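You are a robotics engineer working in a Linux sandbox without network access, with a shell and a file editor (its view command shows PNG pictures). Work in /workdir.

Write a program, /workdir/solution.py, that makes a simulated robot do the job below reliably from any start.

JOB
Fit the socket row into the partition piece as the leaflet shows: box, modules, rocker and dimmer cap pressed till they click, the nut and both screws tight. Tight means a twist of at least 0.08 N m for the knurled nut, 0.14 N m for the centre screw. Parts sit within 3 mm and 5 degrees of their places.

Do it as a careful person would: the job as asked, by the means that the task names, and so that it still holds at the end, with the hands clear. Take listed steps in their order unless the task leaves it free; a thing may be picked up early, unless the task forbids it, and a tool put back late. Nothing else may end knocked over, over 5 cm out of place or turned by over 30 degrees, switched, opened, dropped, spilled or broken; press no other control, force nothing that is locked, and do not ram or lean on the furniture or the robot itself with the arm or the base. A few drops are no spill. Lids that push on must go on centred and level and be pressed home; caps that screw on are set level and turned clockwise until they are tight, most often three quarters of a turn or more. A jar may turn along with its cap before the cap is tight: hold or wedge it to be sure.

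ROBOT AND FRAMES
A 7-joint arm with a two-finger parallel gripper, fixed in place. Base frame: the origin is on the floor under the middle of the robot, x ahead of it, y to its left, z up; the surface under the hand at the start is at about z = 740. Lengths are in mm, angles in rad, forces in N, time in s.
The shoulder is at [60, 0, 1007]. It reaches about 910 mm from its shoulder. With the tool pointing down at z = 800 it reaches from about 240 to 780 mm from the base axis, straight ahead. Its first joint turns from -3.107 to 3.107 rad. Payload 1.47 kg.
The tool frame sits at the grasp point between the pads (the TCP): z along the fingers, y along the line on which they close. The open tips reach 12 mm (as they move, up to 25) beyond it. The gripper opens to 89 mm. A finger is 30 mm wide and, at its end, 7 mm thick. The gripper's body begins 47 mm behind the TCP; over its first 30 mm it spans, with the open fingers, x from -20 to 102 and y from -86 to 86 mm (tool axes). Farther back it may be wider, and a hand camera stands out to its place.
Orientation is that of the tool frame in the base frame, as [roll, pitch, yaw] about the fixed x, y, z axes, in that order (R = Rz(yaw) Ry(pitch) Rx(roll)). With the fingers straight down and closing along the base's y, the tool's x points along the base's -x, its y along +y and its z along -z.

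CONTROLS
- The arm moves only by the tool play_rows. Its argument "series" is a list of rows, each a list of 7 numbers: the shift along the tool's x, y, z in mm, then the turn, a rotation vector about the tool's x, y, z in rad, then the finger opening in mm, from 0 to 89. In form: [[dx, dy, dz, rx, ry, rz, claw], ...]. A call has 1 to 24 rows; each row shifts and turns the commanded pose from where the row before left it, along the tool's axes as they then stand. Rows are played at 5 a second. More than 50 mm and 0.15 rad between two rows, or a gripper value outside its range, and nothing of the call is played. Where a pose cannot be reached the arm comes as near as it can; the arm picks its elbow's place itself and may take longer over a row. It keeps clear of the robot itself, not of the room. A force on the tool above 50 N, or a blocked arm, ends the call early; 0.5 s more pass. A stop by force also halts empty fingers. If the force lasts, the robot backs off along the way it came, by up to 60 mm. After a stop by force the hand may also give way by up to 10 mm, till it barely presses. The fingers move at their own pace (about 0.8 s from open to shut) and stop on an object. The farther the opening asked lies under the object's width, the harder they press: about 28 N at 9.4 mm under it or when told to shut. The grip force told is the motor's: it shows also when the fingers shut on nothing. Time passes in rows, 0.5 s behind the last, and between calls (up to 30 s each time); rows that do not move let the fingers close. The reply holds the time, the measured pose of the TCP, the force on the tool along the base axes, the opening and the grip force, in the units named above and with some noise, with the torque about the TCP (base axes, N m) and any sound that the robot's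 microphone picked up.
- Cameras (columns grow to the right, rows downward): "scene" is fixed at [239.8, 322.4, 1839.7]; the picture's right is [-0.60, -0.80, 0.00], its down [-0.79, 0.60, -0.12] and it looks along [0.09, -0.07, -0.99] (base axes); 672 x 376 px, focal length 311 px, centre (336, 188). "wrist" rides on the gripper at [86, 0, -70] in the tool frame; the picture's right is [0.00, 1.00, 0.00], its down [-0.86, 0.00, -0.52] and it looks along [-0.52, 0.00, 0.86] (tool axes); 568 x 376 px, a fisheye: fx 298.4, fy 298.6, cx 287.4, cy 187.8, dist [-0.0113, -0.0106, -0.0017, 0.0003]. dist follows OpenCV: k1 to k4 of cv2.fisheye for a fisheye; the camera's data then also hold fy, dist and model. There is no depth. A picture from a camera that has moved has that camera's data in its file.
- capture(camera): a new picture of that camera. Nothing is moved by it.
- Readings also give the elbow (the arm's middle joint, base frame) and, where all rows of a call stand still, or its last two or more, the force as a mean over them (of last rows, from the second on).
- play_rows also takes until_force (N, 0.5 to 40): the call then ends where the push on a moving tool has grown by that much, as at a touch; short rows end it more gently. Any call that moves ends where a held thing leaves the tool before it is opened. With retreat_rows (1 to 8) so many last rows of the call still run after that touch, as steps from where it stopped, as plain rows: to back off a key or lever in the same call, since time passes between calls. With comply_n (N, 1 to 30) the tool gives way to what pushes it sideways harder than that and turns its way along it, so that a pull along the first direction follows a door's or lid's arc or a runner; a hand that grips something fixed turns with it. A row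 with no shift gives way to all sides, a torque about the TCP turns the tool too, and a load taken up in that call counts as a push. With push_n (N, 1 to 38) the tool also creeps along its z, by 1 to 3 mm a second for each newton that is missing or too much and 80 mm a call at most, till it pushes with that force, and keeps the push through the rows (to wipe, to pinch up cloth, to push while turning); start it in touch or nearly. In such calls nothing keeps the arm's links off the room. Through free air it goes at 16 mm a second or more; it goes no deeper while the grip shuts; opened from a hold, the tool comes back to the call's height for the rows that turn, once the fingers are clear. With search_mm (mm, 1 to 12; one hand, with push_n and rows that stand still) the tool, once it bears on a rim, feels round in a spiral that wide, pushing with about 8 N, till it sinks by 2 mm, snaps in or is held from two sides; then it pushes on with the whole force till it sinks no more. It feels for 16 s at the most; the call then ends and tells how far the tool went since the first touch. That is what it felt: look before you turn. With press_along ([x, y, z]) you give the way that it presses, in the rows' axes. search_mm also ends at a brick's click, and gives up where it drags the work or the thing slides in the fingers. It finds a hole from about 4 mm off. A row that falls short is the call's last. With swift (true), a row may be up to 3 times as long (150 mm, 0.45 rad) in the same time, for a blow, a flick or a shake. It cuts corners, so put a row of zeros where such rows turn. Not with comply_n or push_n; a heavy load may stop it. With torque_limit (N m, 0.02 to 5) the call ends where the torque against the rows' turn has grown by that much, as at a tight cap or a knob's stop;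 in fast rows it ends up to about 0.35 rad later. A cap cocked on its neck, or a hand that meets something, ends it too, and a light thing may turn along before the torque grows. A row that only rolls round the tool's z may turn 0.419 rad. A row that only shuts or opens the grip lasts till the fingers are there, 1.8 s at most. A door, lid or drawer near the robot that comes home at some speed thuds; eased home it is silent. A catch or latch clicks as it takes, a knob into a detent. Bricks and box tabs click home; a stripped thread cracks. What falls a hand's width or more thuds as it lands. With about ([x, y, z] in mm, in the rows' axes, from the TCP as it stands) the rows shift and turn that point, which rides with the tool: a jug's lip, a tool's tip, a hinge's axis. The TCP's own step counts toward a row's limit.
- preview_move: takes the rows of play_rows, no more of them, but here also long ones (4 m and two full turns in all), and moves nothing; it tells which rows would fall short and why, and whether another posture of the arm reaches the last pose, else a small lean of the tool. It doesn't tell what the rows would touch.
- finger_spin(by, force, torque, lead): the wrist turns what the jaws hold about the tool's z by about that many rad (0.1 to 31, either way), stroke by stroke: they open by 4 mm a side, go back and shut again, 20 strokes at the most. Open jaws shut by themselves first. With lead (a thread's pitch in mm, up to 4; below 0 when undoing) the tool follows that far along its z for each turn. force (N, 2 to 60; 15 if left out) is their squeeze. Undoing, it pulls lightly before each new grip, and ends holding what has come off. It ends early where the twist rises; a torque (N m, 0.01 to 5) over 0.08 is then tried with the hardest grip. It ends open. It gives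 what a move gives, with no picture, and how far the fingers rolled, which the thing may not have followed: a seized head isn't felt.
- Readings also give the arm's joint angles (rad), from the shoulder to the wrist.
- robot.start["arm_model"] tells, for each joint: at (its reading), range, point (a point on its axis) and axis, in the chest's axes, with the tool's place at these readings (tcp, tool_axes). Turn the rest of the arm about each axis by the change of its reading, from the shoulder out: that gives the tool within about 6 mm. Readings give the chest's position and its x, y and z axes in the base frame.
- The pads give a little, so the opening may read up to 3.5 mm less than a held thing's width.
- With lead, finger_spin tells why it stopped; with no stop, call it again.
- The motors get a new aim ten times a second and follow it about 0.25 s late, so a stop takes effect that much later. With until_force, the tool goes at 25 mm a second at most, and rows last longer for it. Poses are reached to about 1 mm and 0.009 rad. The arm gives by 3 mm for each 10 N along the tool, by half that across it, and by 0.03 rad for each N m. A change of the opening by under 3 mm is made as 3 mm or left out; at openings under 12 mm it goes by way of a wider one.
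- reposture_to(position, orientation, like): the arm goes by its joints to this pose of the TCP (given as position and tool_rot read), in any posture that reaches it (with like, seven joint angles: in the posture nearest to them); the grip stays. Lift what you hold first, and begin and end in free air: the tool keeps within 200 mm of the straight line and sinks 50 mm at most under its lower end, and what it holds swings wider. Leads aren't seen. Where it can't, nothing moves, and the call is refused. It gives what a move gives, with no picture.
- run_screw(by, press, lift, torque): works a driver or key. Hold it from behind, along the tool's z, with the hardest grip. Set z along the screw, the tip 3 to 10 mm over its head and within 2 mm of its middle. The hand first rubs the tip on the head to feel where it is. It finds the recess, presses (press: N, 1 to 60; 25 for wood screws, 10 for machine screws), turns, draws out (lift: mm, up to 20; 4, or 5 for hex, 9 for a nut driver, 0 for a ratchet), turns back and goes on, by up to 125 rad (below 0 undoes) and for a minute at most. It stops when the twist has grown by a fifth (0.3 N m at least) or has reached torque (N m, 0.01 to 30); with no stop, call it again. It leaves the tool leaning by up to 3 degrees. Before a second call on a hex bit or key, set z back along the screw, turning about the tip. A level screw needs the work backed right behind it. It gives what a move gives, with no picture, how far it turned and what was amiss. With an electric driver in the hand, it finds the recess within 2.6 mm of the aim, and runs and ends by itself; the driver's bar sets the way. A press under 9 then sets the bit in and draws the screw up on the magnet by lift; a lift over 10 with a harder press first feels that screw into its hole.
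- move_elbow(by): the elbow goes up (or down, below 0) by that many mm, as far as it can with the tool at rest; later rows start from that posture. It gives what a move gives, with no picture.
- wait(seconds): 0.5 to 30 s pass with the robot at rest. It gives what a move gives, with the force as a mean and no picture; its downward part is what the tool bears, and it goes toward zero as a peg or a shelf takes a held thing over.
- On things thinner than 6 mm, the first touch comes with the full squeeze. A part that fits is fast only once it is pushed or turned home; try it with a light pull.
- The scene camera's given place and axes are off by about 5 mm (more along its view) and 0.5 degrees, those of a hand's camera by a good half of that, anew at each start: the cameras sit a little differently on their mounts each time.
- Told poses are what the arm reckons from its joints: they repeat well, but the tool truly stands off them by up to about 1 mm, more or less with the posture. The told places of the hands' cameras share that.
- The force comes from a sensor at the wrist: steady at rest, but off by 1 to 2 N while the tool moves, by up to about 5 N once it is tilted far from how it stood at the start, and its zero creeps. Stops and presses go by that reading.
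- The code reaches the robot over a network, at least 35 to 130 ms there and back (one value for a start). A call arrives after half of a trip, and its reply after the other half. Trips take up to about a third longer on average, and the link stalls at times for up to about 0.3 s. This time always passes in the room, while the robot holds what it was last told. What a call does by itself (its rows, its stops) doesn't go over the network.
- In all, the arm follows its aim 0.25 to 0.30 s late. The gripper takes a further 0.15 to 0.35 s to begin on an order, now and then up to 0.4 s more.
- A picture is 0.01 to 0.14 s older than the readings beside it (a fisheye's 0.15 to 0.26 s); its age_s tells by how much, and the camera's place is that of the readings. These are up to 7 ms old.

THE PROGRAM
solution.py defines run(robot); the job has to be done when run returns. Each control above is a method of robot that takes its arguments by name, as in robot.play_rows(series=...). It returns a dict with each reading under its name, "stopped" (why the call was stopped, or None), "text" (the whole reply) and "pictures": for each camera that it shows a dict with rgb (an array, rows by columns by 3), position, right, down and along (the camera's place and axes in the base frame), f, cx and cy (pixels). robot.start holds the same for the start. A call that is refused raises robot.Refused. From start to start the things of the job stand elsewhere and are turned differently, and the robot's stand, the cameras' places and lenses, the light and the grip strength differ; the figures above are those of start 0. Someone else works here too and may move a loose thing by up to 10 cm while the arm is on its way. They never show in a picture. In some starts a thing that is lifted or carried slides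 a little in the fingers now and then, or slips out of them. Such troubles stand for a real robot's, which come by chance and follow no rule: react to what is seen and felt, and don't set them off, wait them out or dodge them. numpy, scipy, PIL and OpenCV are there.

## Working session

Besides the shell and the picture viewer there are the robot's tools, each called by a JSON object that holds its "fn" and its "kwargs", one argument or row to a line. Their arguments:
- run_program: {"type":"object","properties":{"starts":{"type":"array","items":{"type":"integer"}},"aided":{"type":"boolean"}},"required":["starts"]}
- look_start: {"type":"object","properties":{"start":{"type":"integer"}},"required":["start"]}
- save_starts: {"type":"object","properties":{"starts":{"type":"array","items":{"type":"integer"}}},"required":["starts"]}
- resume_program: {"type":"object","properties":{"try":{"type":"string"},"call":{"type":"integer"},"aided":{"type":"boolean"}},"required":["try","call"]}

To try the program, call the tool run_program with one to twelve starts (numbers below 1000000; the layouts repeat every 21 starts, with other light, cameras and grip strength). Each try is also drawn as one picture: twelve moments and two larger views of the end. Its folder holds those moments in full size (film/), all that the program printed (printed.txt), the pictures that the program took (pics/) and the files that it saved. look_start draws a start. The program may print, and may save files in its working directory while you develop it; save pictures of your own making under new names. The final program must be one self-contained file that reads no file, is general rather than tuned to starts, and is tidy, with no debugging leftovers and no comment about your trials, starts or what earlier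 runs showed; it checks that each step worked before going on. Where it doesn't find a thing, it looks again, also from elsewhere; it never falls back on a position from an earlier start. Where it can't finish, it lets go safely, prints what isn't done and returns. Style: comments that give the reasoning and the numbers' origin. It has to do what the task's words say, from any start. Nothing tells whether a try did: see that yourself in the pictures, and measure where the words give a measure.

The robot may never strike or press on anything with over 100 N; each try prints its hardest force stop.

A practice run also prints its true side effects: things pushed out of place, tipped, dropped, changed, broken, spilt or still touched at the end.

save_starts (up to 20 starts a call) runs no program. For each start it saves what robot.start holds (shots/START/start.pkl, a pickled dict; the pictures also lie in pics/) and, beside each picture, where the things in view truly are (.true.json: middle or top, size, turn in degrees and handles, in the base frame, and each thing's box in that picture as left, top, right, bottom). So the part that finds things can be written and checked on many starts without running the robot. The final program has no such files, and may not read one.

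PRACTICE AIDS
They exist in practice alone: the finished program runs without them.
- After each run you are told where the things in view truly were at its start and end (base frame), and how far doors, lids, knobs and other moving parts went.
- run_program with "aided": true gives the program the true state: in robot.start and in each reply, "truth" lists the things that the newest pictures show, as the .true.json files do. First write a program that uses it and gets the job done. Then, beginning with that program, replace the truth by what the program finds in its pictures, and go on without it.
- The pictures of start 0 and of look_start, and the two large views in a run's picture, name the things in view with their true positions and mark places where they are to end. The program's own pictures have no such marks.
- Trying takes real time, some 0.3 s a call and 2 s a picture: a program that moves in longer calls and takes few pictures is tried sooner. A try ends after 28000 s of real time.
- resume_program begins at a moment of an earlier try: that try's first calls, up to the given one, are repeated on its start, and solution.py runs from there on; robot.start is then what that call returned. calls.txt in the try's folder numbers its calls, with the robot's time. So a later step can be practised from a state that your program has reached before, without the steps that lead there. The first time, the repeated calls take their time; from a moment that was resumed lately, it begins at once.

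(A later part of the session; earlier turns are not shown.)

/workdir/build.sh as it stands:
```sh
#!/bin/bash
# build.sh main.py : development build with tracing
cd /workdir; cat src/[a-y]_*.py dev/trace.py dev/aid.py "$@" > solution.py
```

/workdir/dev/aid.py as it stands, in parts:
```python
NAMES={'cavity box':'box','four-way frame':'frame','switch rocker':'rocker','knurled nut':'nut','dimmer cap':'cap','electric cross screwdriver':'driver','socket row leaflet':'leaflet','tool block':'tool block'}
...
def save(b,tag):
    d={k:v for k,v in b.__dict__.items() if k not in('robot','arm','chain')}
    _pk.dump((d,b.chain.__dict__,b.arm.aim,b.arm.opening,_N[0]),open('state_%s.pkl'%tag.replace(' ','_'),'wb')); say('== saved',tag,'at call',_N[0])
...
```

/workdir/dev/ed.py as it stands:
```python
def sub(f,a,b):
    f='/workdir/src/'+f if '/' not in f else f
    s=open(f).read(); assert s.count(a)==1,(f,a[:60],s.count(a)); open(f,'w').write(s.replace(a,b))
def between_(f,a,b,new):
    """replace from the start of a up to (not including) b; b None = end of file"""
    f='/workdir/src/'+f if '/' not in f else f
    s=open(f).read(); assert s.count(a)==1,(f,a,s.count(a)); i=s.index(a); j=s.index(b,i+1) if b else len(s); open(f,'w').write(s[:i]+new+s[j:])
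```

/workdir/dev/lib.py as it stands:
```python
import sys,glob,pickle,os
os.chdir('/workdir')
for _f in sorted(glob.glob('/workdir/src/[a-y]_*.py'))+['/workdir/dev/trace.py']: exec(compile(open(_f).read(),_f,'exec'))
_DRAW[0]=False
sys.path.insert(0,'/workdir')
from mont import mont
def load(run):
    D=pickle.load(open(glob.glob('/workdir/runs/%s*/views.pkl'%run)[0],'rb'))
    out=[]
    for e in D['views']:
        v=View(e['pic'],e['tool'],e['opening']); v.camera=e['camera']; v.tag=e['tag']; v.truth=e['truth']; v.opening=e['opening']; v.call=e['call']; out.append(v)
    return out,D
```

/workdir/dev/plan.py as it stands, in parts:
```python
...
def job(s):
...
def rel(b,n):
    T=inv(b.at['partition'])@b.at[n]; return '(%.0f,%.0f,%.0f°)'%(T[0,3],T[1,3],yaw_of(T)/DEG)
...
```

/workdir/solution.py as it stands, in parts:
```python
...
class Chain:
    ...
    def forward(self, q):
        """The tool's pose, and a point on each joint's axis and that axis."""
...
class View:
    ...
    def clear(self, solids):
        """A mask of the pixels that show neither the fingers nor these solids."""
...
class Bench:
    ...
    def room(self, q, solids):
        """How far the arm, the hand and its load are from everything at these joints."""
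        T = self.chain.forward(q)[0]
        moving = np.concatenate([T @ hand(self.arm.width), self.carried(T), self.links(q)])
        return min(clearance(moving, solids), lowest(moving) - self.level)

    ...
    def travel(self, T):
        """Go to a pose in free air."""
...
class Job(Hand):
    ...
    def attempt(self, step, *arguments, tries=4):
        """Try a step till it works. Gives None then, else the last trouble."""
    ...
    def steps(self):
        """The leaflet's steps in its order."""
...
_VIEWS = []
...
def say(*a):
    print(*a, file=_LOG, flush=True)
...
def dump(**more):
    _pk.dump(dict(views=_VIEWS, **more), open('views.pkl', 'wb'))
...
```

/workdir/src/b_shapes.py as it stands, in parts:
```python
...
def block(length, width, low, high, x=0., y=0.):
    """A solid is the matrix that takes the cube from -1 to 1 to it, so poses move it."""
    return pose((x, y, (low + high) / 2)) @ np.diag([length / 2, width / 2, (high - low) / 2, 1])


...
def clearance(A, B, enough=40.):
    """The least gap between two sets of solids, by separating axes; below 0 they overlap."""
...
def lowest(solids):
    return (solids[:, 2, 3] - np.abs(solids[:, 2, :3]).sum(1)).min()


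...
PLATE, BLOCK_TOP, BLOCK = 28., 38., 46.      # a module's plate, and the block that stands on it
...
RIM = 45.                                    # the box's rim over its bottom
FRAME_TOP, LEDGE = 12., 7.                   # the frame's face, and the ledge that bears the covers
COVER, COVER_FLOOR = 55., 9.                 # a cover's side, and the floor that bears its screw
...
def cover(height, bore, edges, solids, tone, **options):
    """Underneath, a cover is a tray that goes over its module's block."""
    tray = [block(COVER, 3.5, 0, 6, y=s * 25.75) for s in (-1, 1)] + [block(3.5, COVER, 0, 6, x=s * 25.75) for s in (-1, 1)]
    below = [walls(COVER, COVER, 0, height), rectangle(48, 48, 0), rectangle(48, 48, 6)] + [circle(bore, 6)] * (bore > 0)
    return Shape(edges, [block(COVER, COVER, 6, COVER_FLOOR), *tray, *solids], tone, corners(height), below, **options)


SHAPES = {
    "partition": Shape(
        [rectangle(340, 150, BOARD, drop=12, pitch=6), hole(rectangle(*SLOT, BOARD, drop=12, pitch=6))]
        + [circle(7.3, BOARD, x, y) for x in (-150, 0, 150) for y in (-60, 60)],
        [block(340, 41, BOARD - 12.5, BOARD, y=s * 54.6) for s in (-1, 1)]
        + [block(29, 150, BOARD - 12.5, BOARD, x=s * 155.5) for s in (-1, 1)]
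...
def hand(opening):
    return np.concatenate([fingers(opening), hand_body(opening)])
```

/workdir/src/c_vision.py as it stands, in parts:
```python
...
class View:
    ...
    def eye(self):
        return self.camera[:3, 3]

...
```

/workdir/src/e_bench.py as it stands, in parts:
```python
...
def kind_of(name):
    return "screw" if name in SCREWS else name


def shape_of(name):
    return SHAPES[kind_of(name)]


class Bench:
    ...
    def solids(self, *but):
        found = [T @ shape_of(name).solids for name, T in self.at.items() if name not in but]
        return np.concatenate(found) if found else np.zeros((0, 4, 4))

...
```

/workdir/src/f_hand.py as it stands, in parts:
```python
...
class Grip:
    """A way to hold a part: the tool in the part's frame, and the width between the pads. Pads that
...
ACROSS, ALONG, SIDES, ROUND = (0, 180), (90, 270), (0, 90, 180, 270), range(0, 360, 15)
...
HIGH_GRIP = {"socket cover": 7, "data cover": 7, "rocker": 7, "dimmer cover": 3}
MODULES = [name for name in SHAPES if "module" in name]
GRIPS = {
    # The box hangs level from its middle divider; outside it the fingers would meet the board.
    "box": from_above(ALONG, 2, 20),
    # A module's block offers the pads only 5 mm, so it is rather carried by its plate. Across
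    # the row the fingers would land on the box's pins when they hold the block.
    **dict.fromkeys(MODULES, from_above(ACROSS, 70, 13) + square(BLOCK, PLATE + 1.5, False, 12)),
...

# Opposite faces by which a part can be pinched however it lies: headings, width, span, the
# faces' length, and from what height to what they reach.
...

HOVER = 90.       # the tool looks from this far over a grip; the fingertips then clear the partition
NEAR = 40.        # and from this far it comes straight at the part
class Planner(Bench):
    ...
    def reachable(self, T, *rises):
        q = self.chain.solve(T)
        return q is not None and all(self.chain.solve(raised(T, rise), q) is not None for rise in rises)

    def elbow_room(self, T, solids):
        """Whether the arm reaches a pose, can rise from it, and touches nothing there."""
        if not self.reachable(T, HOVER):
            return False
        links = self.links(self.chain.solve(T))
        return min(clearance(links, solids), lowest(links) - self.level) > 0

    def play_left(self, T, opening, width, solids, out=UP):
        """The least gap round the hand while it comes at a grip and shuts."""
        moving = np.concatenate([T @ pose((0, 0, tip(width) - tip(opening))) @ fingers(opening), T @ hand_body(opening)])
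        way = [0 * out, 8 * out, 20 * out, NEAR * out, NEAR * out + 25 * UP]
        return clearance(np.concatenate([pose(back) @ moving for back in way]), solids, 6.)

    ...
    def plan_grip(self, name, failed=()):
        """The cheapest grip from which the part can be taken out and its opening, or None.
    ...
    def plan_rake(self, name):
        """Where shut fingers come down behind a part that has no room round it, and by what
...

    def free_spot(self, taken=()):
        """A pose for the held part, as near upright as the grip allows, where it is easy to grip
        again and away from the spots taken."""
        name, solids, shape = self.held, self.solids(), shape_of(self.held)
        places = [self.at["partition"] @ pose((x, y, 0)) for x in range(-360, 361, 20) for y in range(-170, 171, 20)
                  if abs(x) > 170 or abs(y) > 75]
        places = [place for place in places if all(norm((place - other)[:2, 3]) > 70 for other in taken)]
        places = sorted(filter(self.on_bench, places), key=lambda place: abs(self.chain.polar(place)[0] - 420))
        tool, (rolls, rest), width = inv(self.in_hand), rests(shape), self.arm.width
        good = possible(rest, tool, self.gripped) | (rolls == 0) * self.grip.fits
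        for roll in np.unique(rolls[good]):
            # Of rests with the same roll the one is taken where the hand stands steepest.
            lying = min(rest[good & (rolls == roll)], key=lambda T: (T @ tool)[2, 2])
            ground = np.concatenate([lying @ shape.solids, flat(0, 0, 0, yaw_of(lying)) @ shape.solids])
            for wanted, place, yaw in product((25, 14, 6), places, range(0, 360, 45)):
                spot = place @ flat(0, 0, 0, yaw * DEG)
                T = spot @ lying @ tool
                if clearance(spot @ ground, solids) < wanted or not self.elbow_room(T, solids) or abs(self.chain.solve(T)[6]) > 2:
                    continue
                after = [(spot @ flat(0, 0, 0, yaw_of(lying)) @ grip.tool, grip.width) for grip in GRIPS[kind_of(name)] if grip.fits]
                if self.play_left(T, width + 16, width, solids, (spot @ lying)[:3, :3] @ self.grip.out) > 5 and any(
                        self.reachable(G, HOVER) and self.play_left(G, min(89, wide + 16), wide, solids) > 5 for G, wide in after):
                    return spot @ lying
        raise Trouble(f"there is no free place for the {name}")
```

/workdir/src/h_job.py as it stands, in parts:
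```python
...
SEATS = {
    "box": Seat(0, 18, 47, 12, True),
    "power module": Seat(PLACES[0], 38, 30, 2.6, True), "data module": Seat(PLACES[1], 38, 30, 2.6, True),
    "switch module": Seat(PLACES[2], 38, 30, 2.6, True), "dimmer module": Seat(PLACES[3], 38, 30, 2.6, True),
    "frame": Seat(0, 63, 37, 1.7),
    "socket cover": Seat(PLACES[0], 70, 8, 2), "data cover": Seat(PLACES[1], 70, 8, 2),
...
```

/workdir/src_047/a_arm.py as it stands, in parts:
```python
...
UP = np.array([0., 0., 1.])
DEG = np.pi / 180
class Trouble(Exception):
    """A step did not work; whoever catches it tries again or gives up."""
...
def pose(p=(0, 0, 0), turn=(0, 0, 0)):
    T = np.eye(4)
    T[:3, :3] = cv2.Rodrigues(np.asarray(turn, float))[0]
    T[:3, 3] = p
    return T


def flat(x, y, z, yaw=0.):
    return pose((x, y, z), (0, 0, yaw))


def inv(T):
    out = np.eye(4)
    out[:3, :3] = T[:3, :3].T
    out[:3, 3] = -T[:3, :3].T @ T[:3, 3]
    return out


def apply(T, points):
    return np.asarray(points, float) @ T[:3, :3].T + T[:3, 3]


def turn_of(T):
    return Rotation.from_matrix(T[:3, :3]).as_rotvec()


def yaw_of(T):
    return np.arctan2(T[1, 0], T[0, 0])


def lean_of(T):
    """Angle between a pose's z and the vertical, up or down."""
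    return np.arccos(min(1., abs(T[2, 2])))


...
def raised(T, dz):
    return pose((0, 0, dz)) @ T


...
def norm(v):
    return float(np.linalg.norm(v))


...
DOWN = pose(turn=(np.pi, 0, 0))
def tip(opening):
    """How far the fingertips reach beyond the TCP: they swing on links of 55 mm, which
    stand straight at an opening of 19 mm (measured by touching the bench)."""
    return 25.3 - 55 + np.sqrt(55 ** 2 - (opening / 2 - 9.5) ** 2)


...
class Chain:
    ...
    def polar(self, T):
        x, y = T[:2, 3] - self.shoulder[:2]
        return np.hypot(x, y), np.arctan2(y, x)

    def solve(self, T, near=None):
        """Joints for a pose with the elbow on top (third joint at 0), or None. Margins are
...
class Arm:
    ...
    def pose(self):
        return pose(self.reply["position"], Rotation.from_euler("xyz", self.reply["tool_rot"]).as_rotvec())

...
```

```bash
cd /workdir/dev; cat > c32.py <<'E'
from plan import *
rng=np.random.default_rng(int(sys.argv[1]))
CASES={'power module':[59,180],'dimmer module':[59,135],'socket cover':[180,90],'dimmer cover':[180],'rocker':[180],'cap':[90,180],'nut':[90],'box':[90,180],'frame':[180],'driver':[90]}
STABLE={'module':[(46,0),(100,59),(999,180)],'cover':[(75,0),(105,90),(999,180)],'rocker':[(75,0),(105,90),(999,180)],'cap':[(55,0),(125,90),(999,180)],'nut':[(66,0),(113,90),(999,0)],'box':[(64,0),(126,90),(999,180)],'frame':[(80,0),(98,90),(999,180)]}
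for n,rolls in CASES.items():
  if sys.argv[2:] and n not in sys.argv[2:]: continue
  for roll in rolls:
    b=job(int(rng.integers(20))); W=b.at['partition']; sh=SHAPES[n]; t=time.time(); b.at.pop(n)
    for k in ('box','power module','data module'): 
        if n not in('box',) and k!=n: b.at[k]=W@SEATS[k].pose
    while True:
        R=flat(0,0,0,rng.uniform(0,6.28))@pose(turn=(roll*DEG,0,0))@flat(0,0,0,rng.integers(4)*np.pi/2*(sh.length==sh.width)); R=raised(R,-lowest(R@sh.solids))
        P=W@pose((rng.uniform(-250,250),rng.uniform(-170,170),0))@R
        if clearance(P@sh.solids,b.solids())>2 and not clearance(P@sh.solids,W@block(340,150,0,60)[None])<0: break
    b.at[n]=P; msg='%s %s roll %d:'%(n,rel(b,n),roll)
    try:
      for k in range(5):
        p=b.plan_grip(n)
        if p is None:
            T,push=b.plan_rake(n); b.at[n]=pose(push)@b.at[n]; msg+=' rake'; continue
        g,op=p; T=b.at[n]@g.tool
        if g.fits: msg+=' FITS'; break
        msg+=' [w%d cost %.0f lean %+.0f'%(g.width,g.cost,lean_of(T)/DEG*np.sign(T[2,0]))
        b.held,b.in_hand,b.grip,b.gripped=n,inv(g.tool),g,g.width; b.arm.reply['width']=g.width; del b.at[n]
        if n=='driver':
            T=b.at['tool block']@g.tool; msg+=' in block lean %.0f reach %s]'%(lean_of(T)/DEG*np.sign(T[2,0]),[b.elbow_room(b.at['tool block']@flat(0,0,0,a*DEG)@g.tool,b.solids()) for a in (0,180,90,-90)]); break
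        S=b.free_spot(); b.held=None; T=S@g.tool; r=np.arccos(np.clip(S[2,2],-1,1))/DEG
        end=[e for lim,e in STABLE[n.split()[-1]] if r<lim][0]
        msg+=' -> roll %.0f lean %+.0f ends %d]'%(r,lean_of(T)/DEG*np.sign(T[2,0]),end)
        ax=np.cross(S[:3,2],UP); ax=ax/(norm(ax)+1e-9) if norm(ax)>1e-3 else S[:3,0]
        R=pose(turn=ax*(r-end)*DEG)@pose(turn=turn_of(S)); b.at[n]=pose((*S[:2,3],b.level-lowest(R@sh.solids)))@R
    except Trouble as e: msg+=' '+str(e)
    print(msg,'%.0fs'%(time.time()-t),flush=True)
E
(timeout 550 python3 c32.py 1 > /tmp/o1 2>&1 &  timeout 550 python3 c32.py 2 > /tmp/o2 2>&1; wait); cat /tmp/o1 /tmp/o2
```

```text
power module (240,157,-95°) roll 59: [w70 cost 22 lean +1 -> roll 20 lean +40 ends 0] FITS 32s
power module (57,142,99°) roll 180: [w38 cost 41 lean -50 -> roll 80 lean +50 ends 59] [w70 cost 22 lean -19 -> roll 0 lean +40 ends 0] FITS 50s
dimmer module (-20,-149,-170°) roll 59: [w70 cost 22 lean +1 -> roll 0 lean +60 ends 0] FITS 12s
dimmer module (-113,-168,-135°) roll 135: [w70 cost 28 lean -35 -> roll 50 lean +50 ends 59] [w70 cost 22 lean +11 -> roll 20 lean +50 ends 0] FITS 70s
socket cover (-9,134,77°) roll 180: [w55 cost 50 lean -0 -> roll 135 lean -45 ends 180] [w55 cost 43 lean -40 -> roll 110 lean +30 ends 180] [w55 cost 49 lean -10 -> roll 135 lean +35 ends 180] [w55 cost 49 lean -10 -> roll 135 lean +35 ends 180] [w55 cost 49 lean -10 -> roll 135 lean +35 ends 180] 219s
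socket cover (163,131,151°) roll 90: [w55 cost 27 lean -10 -> roll 20 lean +60 ends 0] FITS 3s
dimmer cover (163,-114,-151°) roll 180: [w55 cost 47 lean -30 -> roll 95 lean +55 ends 90] [w55 cost 27 lean -10 -> roll 35 lean +45 ends 0] FITS 71s
power module (157,-139,-163°) roll 59: [w70 cost 26 lean +11 -> roll 20 lean +50 ends 0] FITS 27s
power module (31,-119,99°) roll 180: [w38 cost 47 lean -10 -> roll 110 lean +60 ends 180] [w38 cost 44 lean -30 -> roll 95 lean +55 ends 59] [w70 cost 22 lean +1 -> roll 0 lean +60 ends 0] FITS 63s
dimmer module (6,133,157°) roll 59: [w70 cost 27 lean +1 -> roll 0 lean +60 ends 0] FITS 17s
dimmer module (2,149,-137°) roll 135: [w70 cost 33 lean -25 -> roll 50 lean +60 ends 59] [w70 cost 22 lean +1 -> roll 0 lean +60 ends 0] FITS 28s
socket cover (-102,-167,-78°) roll 180: [w55 cost 43 lean -40 -> roll 80 lean +60 ends 90] [w55 cost 25 lean -20 -> roll 20 lean +50 ends 0] FITS 48s
socket cover (-221,164,118°) roll 90: [w55 cost 26 lean -30 -> roll 0 lean +60 ends 0] FITS 3s
dimmer cover (12,-168,42°) roll 180: [w55 cost 50 lean -10 -> roll 110 lean +60 ends 180] [w55 cost 47 lean -30 -> roll 95 lean +55 ends 90] [w55 cost 27 lean -10 -> roll 35 lean +45 ends 0] FITS 77s
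rocker (205,157,-139°) roll 180: [w55 cost 45 lean -30 -> roll 95 lean +55 ends 90] [w55 cost 34 lean +0 -> roll 50 lean -40 ends 0] FITS 30s
cap (183,100,80°) roll 90: [w36 cost 36 lean +18 -> roll 35 lean +65 ends 0] FITS 7s
cap (57,-141,109°) roll 180: [w36 cost 44 lean -30 -> roll 95 lean +55 ends 90] [w36 cost 28 lean -0 -> roll 35 lean +55 ends 0] FITS 65s
nut (237,36,-29°) roll 90: [w21 cost 32 lean +10 -> roll 35 lean +65 ends 0] FITS 3s
box (36,-168,171°) roll 90: there is no room to grip the box 26s
box (-30,-160,6°) roll 180: [w73 cost 57 lean -0 -> roll 135 lean -45 ends 180] [w73 cost 58 lean -0 -> roll 135 lean -45 ends 180] [w73 cost 58 lean -0 -> roll 135 lean -45 ends 180] [w73 cost 58 lean -0 -> roll 135 lean -45 ends 180] [w73 cost 58 lean -0 -> roll 135 lean -45 ends 180] 61s
```

```bash
cd /workdir && cat > /tmp/e6.py <<'E'
import sys; sys.path.insert(0,'/workdir/dev')
from ed import *
between_('f_hand.py','# Opposite faces by which','HOVER = 90.','''
def faces(headings, width, length, low, high, span=None):
    """Pairs of opposite faces: the frame between them with its y across, their distance, and their size."""
    return [(flat(0, 0, (low + high) / 2, heading * DEG), width, span or width, length, high - low) for heading in headings]


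# By these a part can be pinched however it lies.
FACES = {
    "box": faces(ALONG, 2, 60, 3, RIM - 3) + faces(ACROSS, 73, 60, 0, RIM)
    + [(pose((0, 0, RIM / 2), (side * np.pi / 2, 0, 0)), RIM, RIM, 40, 73) for side in (-1, 1)],
    "frame": faces(ALONG, 24, 46, 0, LEDGE) + faces(ACROSS, 81, 60, 0, FRAME_TOP),
    **dict.fromkeys(MODULES, faces(SIDES, 70, 70, PLATE - 1.5, PLATE) + faces(SIDES, BLOCK, BLOCK, PLATE, PLATE + 6)
                    + faces(ACROSS, 38, 38, 0, PLATE - 4) + faces(ALONG, 38, 38, 0, PLATE - 4, BLOCK)),
    **{name: faces(SIDES, COVER, COVER, 0, SHAPES[name].height) for name in HIGH_GRIP},
    "nut": faces(ROUND, 21, 2, 0, 9), "cap": faces(ROUND, 36, 2, 0, 20), "screw": [], "driver": faces(SIDES, 42, 30, 140, 200)}


def rests(shape):
    """The ways to put a part on the bench, each with its roll from upright in degrees. Let go with
    a small roll it falls upright; else it lands on a side from which the next grip rights it."""
    headings = ROUND if shape.turn == (0, 0) else SIDES if shape.length == shape.width else ACROSS
    turned = [(0, np.eye(4))] + [(roll, pose(turn=(roll * DEG, 0, 0)) @ flat(0, 0, 0, heading * DEG))
                                 for roll, heading in product((20, 35, 50, 65, 80, 90, 100, 120, 150, 180), headings)]
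    return np.array([roll for roll, _ in turned]), np.array([raised(T, -lowest(T @ shape.solids)) for _, T in turned])


def possible(rest, tool, width):
    """Which of these rests leave the hand over the bench. Leaning by more than 63 degrees it would bring the wrist down on it."""
    T = rest @ tool
    solids = T[:, None] @ hand(width)
    return ((solids[..., 2, 3] - np.abs(solids[..., 2, :3]).sum(-1)).min(1) > -1) & (T[:, 2, 2] < -0.45)


def pinches(name, at):
    """Grips from every side on a part that lies so, given over the bench. They cost the more, the
    farther from upright the part would have to be put down, and the less of it the pads cover."""
    rolls, rest = rests(shape_of(name))
    for (frame, width, span, length, height), lean in product(FACES[kind_of(name)], range(0, 360, 10)):
        axes = frame @ pose(turn=(0, lean * DEG, 0)) @ DOWN
        steep = -(at @ axes)[2, 2]
        if steep < 0.45:
            continue
        face = apply(frame, np.mgrid[-1:1:21j, 0:1, -1:1:9j].reshape(3, -1).T * (length / 2, 0, height / 2))
        for slide in (0, 8, -8, 16, -16):
            middle = axes @ pose((slide, 0, -tip(width)))
            deepest = min(16, (lowest(at @ middle @ hand(width)) - 0.5) / steep)
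            for short in (0, 4, 9, 16, 30):
                tool = middle @ pose((0, 0, deepest - short))
                # A pad is 28 mm wide and long, and begins 3 mm from the fingertip.
                x, _, z = apply(inv(tool), face).T
                within = 14 - np.maximum(np.abs(x), np.abs(z - tip(width) + 17))
                if within.max() > 2:
                    roll = rolls[possible(rest, tool, width)].min(initial=200)
                    lever = norm(face[within > 0].mean(0) - frame[:3, 3])
                    yield Grip(tool, width, span, 20 + roll / 3 + 20 / within.max() + lever / 4 + 3 * (1 - steep), -tool[:3, 2])


''')
between_('f_hand.py','    def free_spot(',None,'''    def free_spot(self, taken=()):
        """A pose for the held part, as near upright as the grip allows, where it is easy to grip
        again and away from the spots taken."""
        name, solids, shape, width = self.held, self.solids(), shape_of(self.held), self.arm.width
        places = [self.at["partition"] @ pose((x, y, 0)) for x in range(-360, 361, 20) for y in range(-170, 171, 20)
                  if abs(x) > 170 or abs(y) > 75]
        places = [place for place in places if all(norm((place - other)[:2, 3]) > 70 for other in taken)]
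        places = sorted(filter(self.on_bench, places), key=lambda place: abs(self.chain.polar(place)[0] - 420))
        spots = [place @ flat(0, 0, 0, yaw * DEG) for place, yaw in product(places, range(0, 360, 45))]
        tool, (rolls, rest) = inv(self.in_hand), rests(shape)
        good = possible(rest, tool, self.gripped) | (rolls == 0) * self.grip.fits
        for roll in np.unique(rolls[good]):
            # Of rests with the same roll the one is taken where the hand stands steepest.
            lying = min(rest[good & (rolls == roll)], key=lambda T: (T @ tool)[2, 2])
            fallen = flat(0, 0, 0, yaw_of(lying))
            ground = np.concatenate([lying @ shape.solids, fallen @ shape.solids])
            gaps = np.digitize([clearance(spot @ ground, solids, 26.) for spot in spots], (6, 14, 25))
            for index in np.argsort(-gaps, kind="stable")[:np.count_nonzero(gaps)]:
                at = spots[index] @ lying
                if self.play_left(at @ tool, width + 16, width, solids, at[:3, :3] @ self.grip.out) > 5 \\
                        and self.elbow_room(at @ tool, solids) and abs(self.chain.solve(at @ tool)[6]) < 2.5 \\
                        and self.easy_to_fit(name, spots[index] @ fallen, solids):
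                    return at
        raise Trouble(f"there is no free place for the {name}")

    def easy_to_fit(self, name, at, solids):
        return any(self.play_left(at @ grip.tool, min(89, grip.width + 16), grip.width, solids) > 5 and self.reachable(at @ grip.tool, HOVER)
                   for grip in GRIPS[kind_of(name)] if grip.fits)
''')
sub('f_hand.py','''        spots = [place @''','''        sites = [place @''')
s=open('/workdir/src/f_hand.py').read().replace('for spot in spots]','for site in sites]').replace('clearance(spot @ ground','clearance(site @ ground').replace('spots[index]','sites[index]'); open('/workdir/src/f_hand.py','w').write(s)
E
python3 /tmp/e6.py; cd dev; (OMP_NUM_THREADS=1 OPENBLAS_NUM_THREADS=1 timeout 550 python3 c32.py 1 > /tmp/o1 2>&1 &  OMP_NUM_THREADS=1 OPENBLAS_NUM_THREADS=1 timeout 550 python3 c32.py 2 box frame driver rocker 'socket cover' > /tmp/o2 2>&1; wait); cat /tmp/o1 /tmp/o2
```

```text
power module (240,157,-95°) roll 59: [w70 cost 22 lean +1 -> roll 0 lean +60 ends 0] FITS 7s
power module (57,142,99°) roll 180: [w38 cost 51 lean -40 -> roll 80 lean +60 ends 59] [w70 cost 22 lean -19 -> roll 0 lean +40 ends 0] FITS 14s
dimmer module (-20,-149,-170°) roll 59: [w70 cost 22 lean +1 -> roll 0 lean +60 ends 0] FITS 5s
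dimmer module (-113,-168,-135°) roll 135: [w70 cost 36 lean -45 -> roll 35 lean +55 ends 0] FITS 4s
socket cover (-9,134,77°) roll 180: [w55 cost 56 lean +60 -> roll 65 lean -55 ends 0] FITS 7s
socket cover (163,131,151°) roll 90: [w55 cost 29 lean -10 -> roll 20 lean +60 ends 0] FITS 4s
dimmer cover (163,-114,-151°) roll 180: [w55 cost 56 lean -40 -> roll 80 lean +60 ends 90] [w55 cost 29 lean -10 -> roll 20 lean +60 ends 0] FITS 8s
rocker (99,-126,-175°) roll 180: [w55 cost 52 lean -40 -> roll 80 lean +60 ends 90] [w55 cost 29 lean -30 -> roll 0 lean +60 ends 0] FITS 12s
cap (-66,-133,-2°) roll 90: [w36 cost 31 lean -10 -> roll 20 lean +60 ends 0] FITS 6s
cap (137,99,-152°) roll 180: [w36 cost 62 lean +0 -> roll 120 lean +60 ends 90] [w36 cost 29 lean -10 -> roll 20 lean +60 ends 0] FITS 24s
nut (209,64,93°) roll 90: [w21 cost 36 lean -10 -> roll 35 lean +45 ends 0] FITS 2s
box (45,132,170°) roll 90: [w45 cost 33 lean +0 -> roll 65 lean +25 ends 90] [w45 cost 33 lean +0 -> roll 65 lean +25 ends 90] [w45 cost 33 lean +0 -> roll 65 lean +25 ends 90] [w45 cost 33 lean +0 -> roll 65 lean +25 ends 90] [w45 cost 33 lean +0 -> roll 65 lean +25 ends 90] 87s
box (-91,164,166°) roll 180: [w73 cost 65 lean +0 -> roll 150 lean -30 ends 180] [w73 cost 65 lean -0 -> roll 150 lean -30 ends 180] [w73 cost 65 lean -0 -> roll 150 lean -30 ends 180] [w73 cost 65 lean -0 -> roll 150 lean -30 ends 180] [w73 cost 65 lean -0 -> roll 150 lean -30 ends 180] 74s
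frame (-241,-115,-90°) roll 180: [w24 cost 51 lean -40 -> roll 80 lean +60 ends 0] FITS 6s
driver (-204,-146,67°) roll 90: [w42 cost 22 lean -30 in block lean 60 reach [False, True, False, True]] 1s
socket cover (157,-139,17°) roll 180: [w55 cost 53 lean -40 -> roll 80 lean +60 ends 90] [w55 cost 25 lean -30 -> roll 0 lean +60 ends 0] FITS 9s
socket cover (-156,-151,82°) roll 90: [w55 cost 26 lean -30 -> roll 0 lean +60 ends 0] FITS 4s
rocker (31,-119,147°) roll 180: [w55 cost 52 lean -40 -> roll 80 lean +60 ends 90] [w55 cost 25 lean -30 -> roll 0 lean +60 ends 0] FITS 6s
box (57,-141,-9°) roll 90: [w45 cost 33 lean -0 -> roll 35 lean +55 ends 0] FITS 9s
box (7,-132,176°) roll 180: [w73 cost 65 lean +0 -> roll 180 lean -0 ends 180] [w73 cost 65 lean -0 -> roll 180 lean -0 ends 180] [w73 cost 65 lean -0 -> roll 180 lean -0 ends 180] [w73 cost 65 lean -0 -> roll 180 lean -0 ends 180] [w73 cost 65 lean -0 -> roll 180 lean -0 ends 180] 91s
frame (-146,-142,177°) roll 180: [w24 cost 51 lean -40 -> roll 90 lean +50 ends 90] [w24 cost 34 lean -20 -> roll 20 lean +50 ends 0] FITS 20s
driver (53,-163,152°) roll 90: [w42 cost 28 lean +50 in block lean -40 reach [False, True, True, False]] 5s
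```

```bash
cd /workdir && cat > dev/t11.py <<'E'
# test: let parts fall on their way and go on with the job (aided only for the log)
class TestJob(Job):
    todo=None
    def truth_of(self,name):
        for e in _VIEWS[::-1][:4]:
            for t in e['truth'] or ():
                if NAMES.get(t['name'],t['name'])==name: return t['centre'],t.get('tilt'),t.get('yaw')
    def find_again(self,name):
        import time; t=time.process_time()
        try: super().find_again(name)
        finally:
            T=self.at.get(name)
            say('FOUND',name,None if T is None else (apply(T,(0,0,shape_of(name).height/2)),round(np.arccos(min(1,T[2,2]))/DEG)),'truth',self.truth_of(name),'cpu %.0f'%(time.process_time()-t))
    def line_up(self,target,rise):
        name,arm=self.held,self.arm
        if name in self.todo:
            self.todo.remove(name); rng=self.rng
            G=raised(self.at['partition']@target@inv(self.in_hand),rise)
            d=norm((G-arm.aim)[:2,3]); s=1-rng.uniform(0,min(1,200/d))
            q0,q1=arm.joints,self.chain.solve(G); T=self.chain.forward(q0+(q1-q0)*s)[0]
            T=raised(T,max(0,G[2,3]-T[2,3]-10))
            tilt=rng.choice(TILTS)*DEG*(name not in('box','frame','driver'))
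            P=raised(T@pose(turn=(0,-tilt,0)),30*(tilt>0))
            if P[2,0]<-0.01: P=raised(T@pose(turn=(0,tilt,0)),30)
            if self.chain.solve(P) is not None and self.room(self.chain.solve(P),self.solids())>10: T=P
            self.travel(T); arm.grip(arm.width+20); arm.slipped=True
            say('INJECT',name,(inv(self.at['partition'])@arm.pose@self.in_hand)[:3,3],tilt/DEG)
            raise Trouble('injected drop')
        return super().line_up(target,rise)
def run(robot):
  try:
    b=TestJob(robot)
    b.rng=np.random.default_rng(int(robot.start['pictures']['wrist']['rgb'].astype(int).sum())%100000+SEED)
    b.todo=[n for n in DROP if b.rng.uniform()<CHANCE.get(n,1)]
    for what,step,*a in b.steps():
        if SKIP_SCREWS and 'screw' in what: continue
        t=b.attempt(step,*a)
        if t:
            print('FAILED',what,t); say('FAILED',what,t)
            if what in('the box','finding the parts','the frame'): return
            b.last.clear()
        else: save(b,what)
    print('END')
  finally: dump()
E
cat > /tmp/cfg.py <<'E'
SEED=1; TILTS=[0,0,40,60]; SKIP_SCREWS=True
DROP=["box","power module","data module","switch module","dimmer module","frame","socket cover","data cover","rocker","dimmer cover","nut","cap"]
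CHANCE={'box':0.3,'frame':0.4,'power module':.5,'data module':.5,'switch module':.5,'dimmer module':.7,'socket cover':.6,'data cover':.6,'rocker':.6,'dimmer cover':.6,'nut':.7,'cap':.7}
E
sed -i "s/if k not in('robot','arm','chain')}/if k not in('robot','arm','chain','grip','rng')}/" dev/aid.py
./build.sh /tmp/cfg.py dev/t11.py; python3 -c "
import time;t=time.time();exec(open('solution.py').read());print(time.time()-t)"; python3 -m pyflakes solution.py 2>/dev/null | head
```

```text
1.1228551864624023
```

{"fn": "run_program", "kwargs": {
  "starts": [42,46,51,52,43,50],
  "aided": true
}}

```text
start 42: the program ran to its end; ended at 3156 s after 1741 calls; force stops 0; side effects: none; picture: runs/048_start42/film.png
truly, at the start (base frame, mm): four-way frame middle [301.0, 491.0, 746.0], turned 45.0 degrees; socket cover middle [133.0, 484.0, 747.0], turned -127.0 degrees; data cover middle [477.0, 686.0, 747.0], turned 157.0 degrees; dimmer cover middle [196.0, 547.0, 744.0], turned 127.0 degrees; cavity box middle [406.0, 239.0, 765.0], turned -42.0 degrees; power module middle [619.0, 126.0, 759.0], turned 34.0 degrees; data module middle [634.0, -10.0, 759.0], turned -53.0 degrees; switch module middle [703.0, 211.0, 759.0], turned -46.0 degrees; dimmer module middle [549.0, 42.0, 770.0], turned 34.0 degrees; switch rocker middle [260.0, 603.0, 747.0], turned -18.0 degrees; knurled nut middle [857.0, 166.0, 744.0], turned 60.0 degrees; dimmer cap middle [678.0, 303.0, 751.0], turned 79.0 degrees
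truly, at the end (base frame, mm): four-way frame middle [499.0, 343.0, 809.0], turned -45.0 degrees; socket cover middle [424.0, 418.0, 817.0], turned -45.0 degrees; data cover middle [474.0, 368.0, 817.0], turned -45.0 degrees; dimmer cover middle [574.0, 267.0, 814.0], turned 45.0 degrees; switch module middle [450.0, 193.0, 766.0], turned 90.0 degrees; dimmer module middle [574.0, 267.0, 808.0], turned -45.0 degrees; switch rocker middle [523.0, 318.0, 817.0], turned 135.0 degrees; knurled nut middle [574.0, 267.0, 824.0], turned -82.0 degrees; dimmer cap middle [303.0, 445.0, 757.0], turned 48.0 degrees; centre screw middle [780.0, 76.0, 744.0], turned 119.0 degrees; centre screw middle [856.0, 242.0, 744.0], turned -142.0 degrees; cross screwdriver middle [112.0, 592.0, 755.0], turned 47.0 degrees; electric cross screwdriver middle [257.0, 725.0, 899.0], turned 44.0 degrees; way bar (green end pushed in: it drives in; red: o middle [261.0, 721.0, 849.0], slid to 5.0 (shut -5.0, open 5.0); blank module middle [44.0, 621.0, 779.0], turned -45.0 degrees; electric cross screwdriver shaft middle [258.0, 725.0, 795.0], turned to 0.0 degrees (shut 0.0, open 360.0)
truly, parts that move: way bar (green end pushed in: it drives in; red: o slides from -5 (shut) to 5 (open) mm: 5 at the start, 4.8 to 5 on the way, 5 at the end; electric cross screwdriver shaft turns from 0 (shut) to 360 (open) degrees: -0 at the start, -0 to -0 on the way, 0 at the end
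TROUBLE injected drop
TROUBLE injected drop
TROUBLE the switch module is not found
TROUBLE the switch module is not found
TROUBLE the switch module is not found
FAILED the switch module the switch module is not found
TROUBLE a thing slipped out of the fingers
TROUBLE injected drop
TROUBLE a thing slipped out of the fingers
TROUBLE injected drop
TROUBLE the rocker does not click
TROUBLE the rocker does not click
TROUBLE the rocker does not click
FAILED the rocker the rocker does not click
TROUBLE injected drop
TROUBLE injected drop
TROUBLE injected drop
TROUBLE the cap is not found
TROUBLE the cap is not found
TROUBLE the cap is not found
FAILED the cap the cap is not found
END

start 46: the program ran to its end; ended at 999 s after 480 calls; force stops 0; side effects: sk frame is still touched; picture: runs/048_start46/film.png
truly, at the start (base frame, mm): four-way frame middle [308.0, 486.0, 746.0], turned 44.0 degrees; socket cover middle [142.0, 497.0, 747.0], turned 0.0 degrees; data cover middle [508.0, 531.0, 747.0], turned 173.0 degrees; dimmer cover middle [280.0, 607.0, 744.0], turned -60.0 degrees; cavity box middle [400.0, 235.0, 765.0], turned 141.0 degrees; power module middle [662.0, 154.0, 759.0], turned -79.0 degrees; data module middle [792.0, 130.0, 759.0], turned 145.0 degrees; switch module middle [624.0, -32.0, 759.0], turned 37.0 degrees; dimmer module middle [546.0, 69.0, 770.0], turned 65.0 degrees; switch rocker middle [456.0, 700.0, 747.0], turned 64.0 degrees; knurled nut middle [658.0, 32.0, 744.0], turned -41.0 degrees; dimmer cap middle [455.0, 364.0, 751.0], turned -33.0 degrees
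truly, at the end (base frame, mm): four-way frame middle [571.0, 106.0, 839.0], turned 45.0 degrees; socket cover middle [142.0, 497.0, 747.0], turned 0.0 degrees; data cover middle [508.0, 531.0, 747.0], turned 173.0 degrees; dimmer cover middle [280.0, 607.0, 744.0], turned -60.0 degrees; cavity box middle [499.0, 343.0, 783.0], turned 135.0 degrees; data module middle [473.0, 368.0, 797.0], turned 135.0 degrees; switch module middle [524.0, 318.0, 797.0], turned 135.0 degrees; dimmer module middle [576.0, 267.0, 819.0], turned -3.0 degrees; switch rocker middle [456.0, 700.0, 747.0], turned 64.0 degrees; knurled nut middle [658.0, 32.0, 744.0], turned -41.0 degrees; socket row leaflet middle [775.0, 517.0, 873.0], turned -38.0 degrees
truly, parts that move: way bar (green end pushed in: it drives in; red: o slides from -5 (shut) to 5 (open) mm: 5 at the start, 5 to 5 on the way, 5 at the end; electric cross screwdriver shaft turns from 0 (shut) to 360 (open) degrees: -0 at the start, -0 to -0 on the way, -0 at the end
TROUBLE injected drop
TROUBLE injected drop
TROUBLE injected drop
TROUBLE a pose is out of reach
TROUBLE a pose is out of reach
TROUBLE a pose is out of reach
FAILED the dimmer module a pose is out of reach
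TROUBLE the frame has shifted in the fingers
TROUBLE in recover there is no free place for the frame
TROUBLE in recover there is no free place for the frame
TROUBLE in recover there is no free place for the frame
FAILED the frame the frame has shifted in the fingers

start 51: the program ran to its end; ended at 3016 s after 1559 calls; force stops 0; side effects: none; picture: runs/048_start51/film.png
truly, at the start (base frame, mm): four-way frame middle [470.0, 173.0, 746.0], turned -2.0 degrees; socket cover middle [344.0, 271.0, 747.0], turned 178.0 degrees; data cover middle [516.0, 270.0, 747.0], turned 0.0 degrees; dimmer cover middle [443.0, 291.0, 744.0], turned -92.0 degrees; cavity box middle [342.0, -37.0, 765.0], turned -99.0 degrees; power module middle [682.0, -406.0, 759.0], turned 116.0 degrees; data module middle [334.0, -378.0, 759.0], turned -93.0 degrees; switch module middle [439.0, -329.0, 759.0], turned -178.0 degrees; dimmer module middle [338.0, -267.0, 770.0], turned 16.0 degrees; switch rocker middle [762.0, 251.0, 747.0], turned 117.0 degrees; knurled nut middle [443.0, -422.0, 744.0], turned -5.0 degrees; dimmer cap middle [505.0, -57.0, 751.0], turned -162.0 degrees
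truly, at the end (base frame, mm): 
truly, parts that move: way bar (green end pushed in: it drives in; red: o slides from -5 (shut) to 5 (open) mm: 5 at the start, 5 to 5 on the way, 5 at the end; electric cross screwdriver shaft turns from 0 (shut) to 360 (open) degrees: -0 at the start, -0 to -0 on the way, -0 at the end
TROUBLE injected drop
TROUBLE injected drop
TROUBLE injected drop
TROUBLE injected drop
TROUBLE injected drop
TROUBLE a pose is out of reach
TROUBLE a pose is out of reach
TROUBLE a pose is out of reach
FAILED the rocker a pose is out of reach
TROUBLE injected drop
TROUBLE the dimmer cover does not go into its place
TROUBLE the dimmer cover does not go into its place
TROUBLE the dimmer cover does not go into its place
FAILED the dimmer cover the dimmer cover does not go into its place
TROUBLE injected drop
TROUBLE there is no room to grip the nut
TROUBLE there is no room to grip the nut
TROUBLE there is no room to grip the nut
FAILED the nut there is no room to grip the nut
TROUBLE injected drop
TROUBLE the cap is not found
TROUBLE the cap is not found
TROUBLE the cap is not found
FAILED the cap the cap is not found
END

start 52: the program ran to its end; ended at 319 s after 147 calls; force stops 0; side effects: none; picture: runs/048_start52/film.png
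truly, at the start (base frame, mm): four-way frame middle [453.0, 127.0, 746.0], turned -2.0 degrees; socket cover middle [322.0, 221.0, 747.0], turned 102.0 degrees; data cover middle [551.0, 238.0, 747.0], turned -102.0 degrees; dimmer cover middle [418.0, 247.0, 744.0], turned -87.0 degrees; cavity box middle [355.0, -136.0, 765.0], turned -87.0 degrees; power module middle [395.0, -350.0, 759.0], turned 32.0 degrees; data module middle [317.0, -460.0, 759.0], turned -98.0 degrees; switch module middle [425.0, -489.0, 759.0], turned -104.0 degrees; dimmer module middle [662.0, -453.0, 770.0], turned -43.0 degrees; switch rocker middle [666.0, 162.0, 747.0], turned 110.0 degrees; knurled nut middle [509.0, -477.0, 744.0], turned 117.0 degrees; dimmer cap middle [617.0, -158.0, 751.0], turned 140.0 degrees; centre screw middle [272.0, -234.0, 744.0], turned 106.0 degrees; centre screw middle [511.0, -360.0, 744.0], turned -137.0 degrees; socket row leaflet middle [785.0, -146.0, 873.0], turned -95.0 degrees; electric cross screwdriver middle [595.0, 329.0, 899.0], turned 0.0 degrees
truly, at the end (base frame, mm): four-way frame middle [453.0, 127.0, 746.0], turned -2.0 degrees; socket cover middle [322.0, 221.0, 747.0], turned 102.0 degrees; data cover middle [551.0, 238.0, 747.0], turned -102.0 degrees; dimmer cover middle [418.0, 247.0, 744.0], turned -87.0 degrees; cavity box middle [494.0, -109.0, 808.0], turned -90.0 degrees; power module middle [395.0, -350.0, 759.0], turned 32.0 degrees; data module middle [317.0, -460.0, 759.0], turned -98.0 degrees; switch module middle [425.0, -489.0, 759.0], turned -104.0 degrees; dimmer module middle [662.0, -453.0, 770.0], turned -43.0 degrees; switch rocker middle [666.0, 162.0, 747.0], turned 110.0 degrees; knurled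 nut middle [509.0, -477.0, 744.0], turned 117.0 degrees; dimmer cap middle [617.0, -158.0, 751.0], turned 140.0 degrees; centre screw middle [272.0, -234.0, 744.0], turned 106.0 degrees; centre screw middle [511.0, -360.0, 744.0], turned -137.0 degrees; socket row leaflet middle [785.0, -146.0, 873.0], turned -95.0 degrees
truly, parts that move: way bar (green end pushed in: it drives in; red: o slides from -5 (shut) to 5 (open) mm: 5 at the start, 5 to 5 on the way, 5 at the end
TROUBLE the arm fell short of a pose
TROUBLE a thing slipped out of the fingers
TROUBLE there is no room to grip the box
TROUBLE there is no room to grip the box
FAILED the box there is no room to grip the box

start 43: the program ran to its end; ended at 3503 s after 1977 calls; force stops 0; side effects: none; picture: runs/048_start43/film.png
truly, at the start (base frame, mm): four-way frame middle [434.0, 228.0, 746.0], turned -9.0 degrees; socket cover middle [342.0, 369.0, 747.0], turned -72.0 degrees; data cover middle [620.0, 341.0, 747.0], turned -100.0 degrees; dimmer cover middle [489.0, 343.0, 744.0], turned -99.0 degrees; cavity box middle [341.0, -58.0, 765.0], turned -87.0 degrees; power module middle [457.0, -218.0, 759.0], turned -164.0 degrees; data module middle [349.0, -361.0, 759.0], turned -89.0 degrees; switch module middle [454.0, -336.0, 759.0], turned 72.0 degrees; dimmer module middle [335.0, -261.0, 770.0], turned -95.0 degrees; switch rocker middle [622.0, 113.0, 747.0], turned -2.0 degrees; knurled nut middle [638.0, -395.0, 744.0], turned 67.0 degrees; dimmer cap middle [503.0, -30.0, 751.0], turned -130.0 degrees; centre screw middle [289.0, -322.0, 744.0], turned 101.0 degrees; centre screw middle [575.0, -358.0, 744.0], turned 142.0 degrees; socket row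 leaflet middle [805.0, 26.0, 873.0], turned -81.0 degrees
truly, at the end (base frame, mm): four-way frame middle [495.0, -10.0, 809.0], turned -90.0 degrees; socket cover middle [495.0, 97.0, 817.0], turned -90.0 degrees; data cover middle [495.0, 26.0, 817.0], turned 90.0 degrees; dimmer cover middle [500.0, -118.0, 820.0], turned 0.0 degrees; dimmer module middle [405.0, -376.0, 763.0], turned 98.0 degrees; switch rocker middle [495.0, -45.0, 817.0], turned -90.0 degrees; knurled nut middle [628.0, -200.0, 750.0], turned 27.0 degrees; dimmer cap middle [271.0, 173.0, 757.0], turned -44.0 degrees; centre screw middle [575.0, -358.0, 744.0], turned 142.0 degrees; cross screwdriver middle [399.0, 443.0, 755.0], turned 0.0 degrees; blank module middle [370.0, 508.0, 779.0], turned -90.0 degrees; power breaker middle [370.0, 558.0, 783.0], turned -90.0 degrees; cover screw middle [462.0, 505.0, 755.0], turned -90.0 degrees; oven breaker middle [370.0, 608.0, 783.0], turned -90.0 degrees; cover screw middle [502.0, 505.0, 755.0], turned -90.0 degrees; electric cross screwdriver middle [595.0, 429.0, 899.0], turned 0.0 degrees
truly, parts that move: way bar (green end pushed in: it drives in; red: o slides from -5 (shut) to 5 (open) mm: 5 at the start, 5 to 5 on the way, 5 at the end; electric cross screwdriver shaft turns from 0 (shut) to 360 (open) degrees: -0 at the start, -0 to -0 on the way, -0 at the end
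TROUBLE injected drop
TROUBLE injected drop
TROUBLE injected drop
TROUBLE injected drop
TROUBLE the dimmer module is not found
TROUBLE the dimmer module is not found
TROUBLE the dimmer module is not found
FAILED the dimmer module the dimmer module is not found
TROUBLE injected drop
TROUBLE injected drop
TROUBLE injected drop
TROUBLE a thing slipped out of the fingers
TROUBLE injected drop
TROUBLE the dimmer cover sits askew
TROUBLE there is no room to grip the dimmer cover
TROUBLE there is no room to grip the dimmer cover
FAILED the dimmer cover there is no room to grip the dimmer cover
TROUBLE injected drop
TROUBLE there is no room to grip the nut
TROUBLE there is no room to grip the nut
TROUBLE there is no room to grip the nut
FAILED the nut there is no room to grip the nut
TROUBLE injected drop
TROUBLE the cap is not found
TROUBLE the cap is not found
TROUBLE the cap is not found
FAILED the cap the cap is not found
END

start 50: the program ran to its end; ended at 2223 s after 1265 calls; force stops 1, the hardest at 51 N; side effects: none; picture: runs/048_start50/film.png
truly, at the start (base frame, mm): four-way frame middle [510.0, -112.0, 746.0], turned -51.0 degrees; socket cover middle [515.0, 52.0, 747.0], turned 126.0 degrees; data cover middle [477.0, -407.0, 747.0], turned 118.0 degrees; dimmer cover middle [629.0, -39.0, 744.0], turned 5.0 degrees; cavity box middle [274.0, -226.0, 765.0], turned -129.0 degrees; power module middle [198.0, -482.0, 759.0], turned -96.0 degrees; data module middle [13.0, -442.0, 759.0], turned -123.0 degrees; switch module middle [280.0, -552.0, 759.0], turned -135.0 degrees; dimmer module middle [122.0, -402.0, 770.0], turned -35.0 degrees; switch rocker middle [785.0, -278.0, 747.0], turned 52.0 degrees; knurled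 nut middle [379.0, -484.0, 744.0], turned -141.0 degrees; dimmer cap middle [186.0, -659.0, 751.0], turned 33.0 degrees; centre screw middle [352.0, -352.0, 744.0], turned 21.0 degrees; centre screw middle [363.0, -568.0, 744.0], turned 7.0 degrees; electric cross screwdriver middle [759.0, -82.0, 899.0], turned -45.0 degrees
truly, at the end (base frame, mm): four-way frame middle [378.0, -322.0, 809.0], turned -135.0 degrees; socket cover middle [457.0, -242.0, 823.0], turned 48.0 degrees; data cover middle [403.0, -297.0, 817.0], turned -135.0 degrees; dimmer cover middle [303.0, -397.0, 814.0], turned -45.0 degrees; power module middle [454.0, -246.0, 797.0], turned 45.0 degrees; switch rocker middle [353.0, -347.0, 817.0], turned -135.0 degrees; dimmer cap middle [303.0, -397.0, 831.0], turned 67.0 degrees; centre screw middle [91.0, -480.0, 743.0], turned 87.0 degrees; centre screw middle [363.0, -568.0, 744.0], turned 7.0 degrees; socket row leaflet middle [615.0, -515.0, 873.0], turned -136.0 degrees
truly, parts that move: way bar (green end pushed in: it drives in; red: o slides from -5 (shut) to 5 (open) mm: 5 at the start, 5 to 5 on the way, 5 at the end; electric cross screwdriver shaft turns from 0 (shut) to 360 (open) degrees: -0 at the start, -0 to -0 on the way, -0 at the end
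TROUBLE injected drop
TROUBLE injected drop
TROUBLE the dimmer module is not seen in its place
TROUBLE injected drop
TROUBLE the socket cover is not found
TROUBLE the socket cover is not found
TROUBLE the socket cover is not found
FAILED the socket cover the socket cover is not found
TROUBLE injected drop
TROUBLE a thing slipped out of the fingers
TROUBLE injected drop
TROUBLE injected drop
END
```

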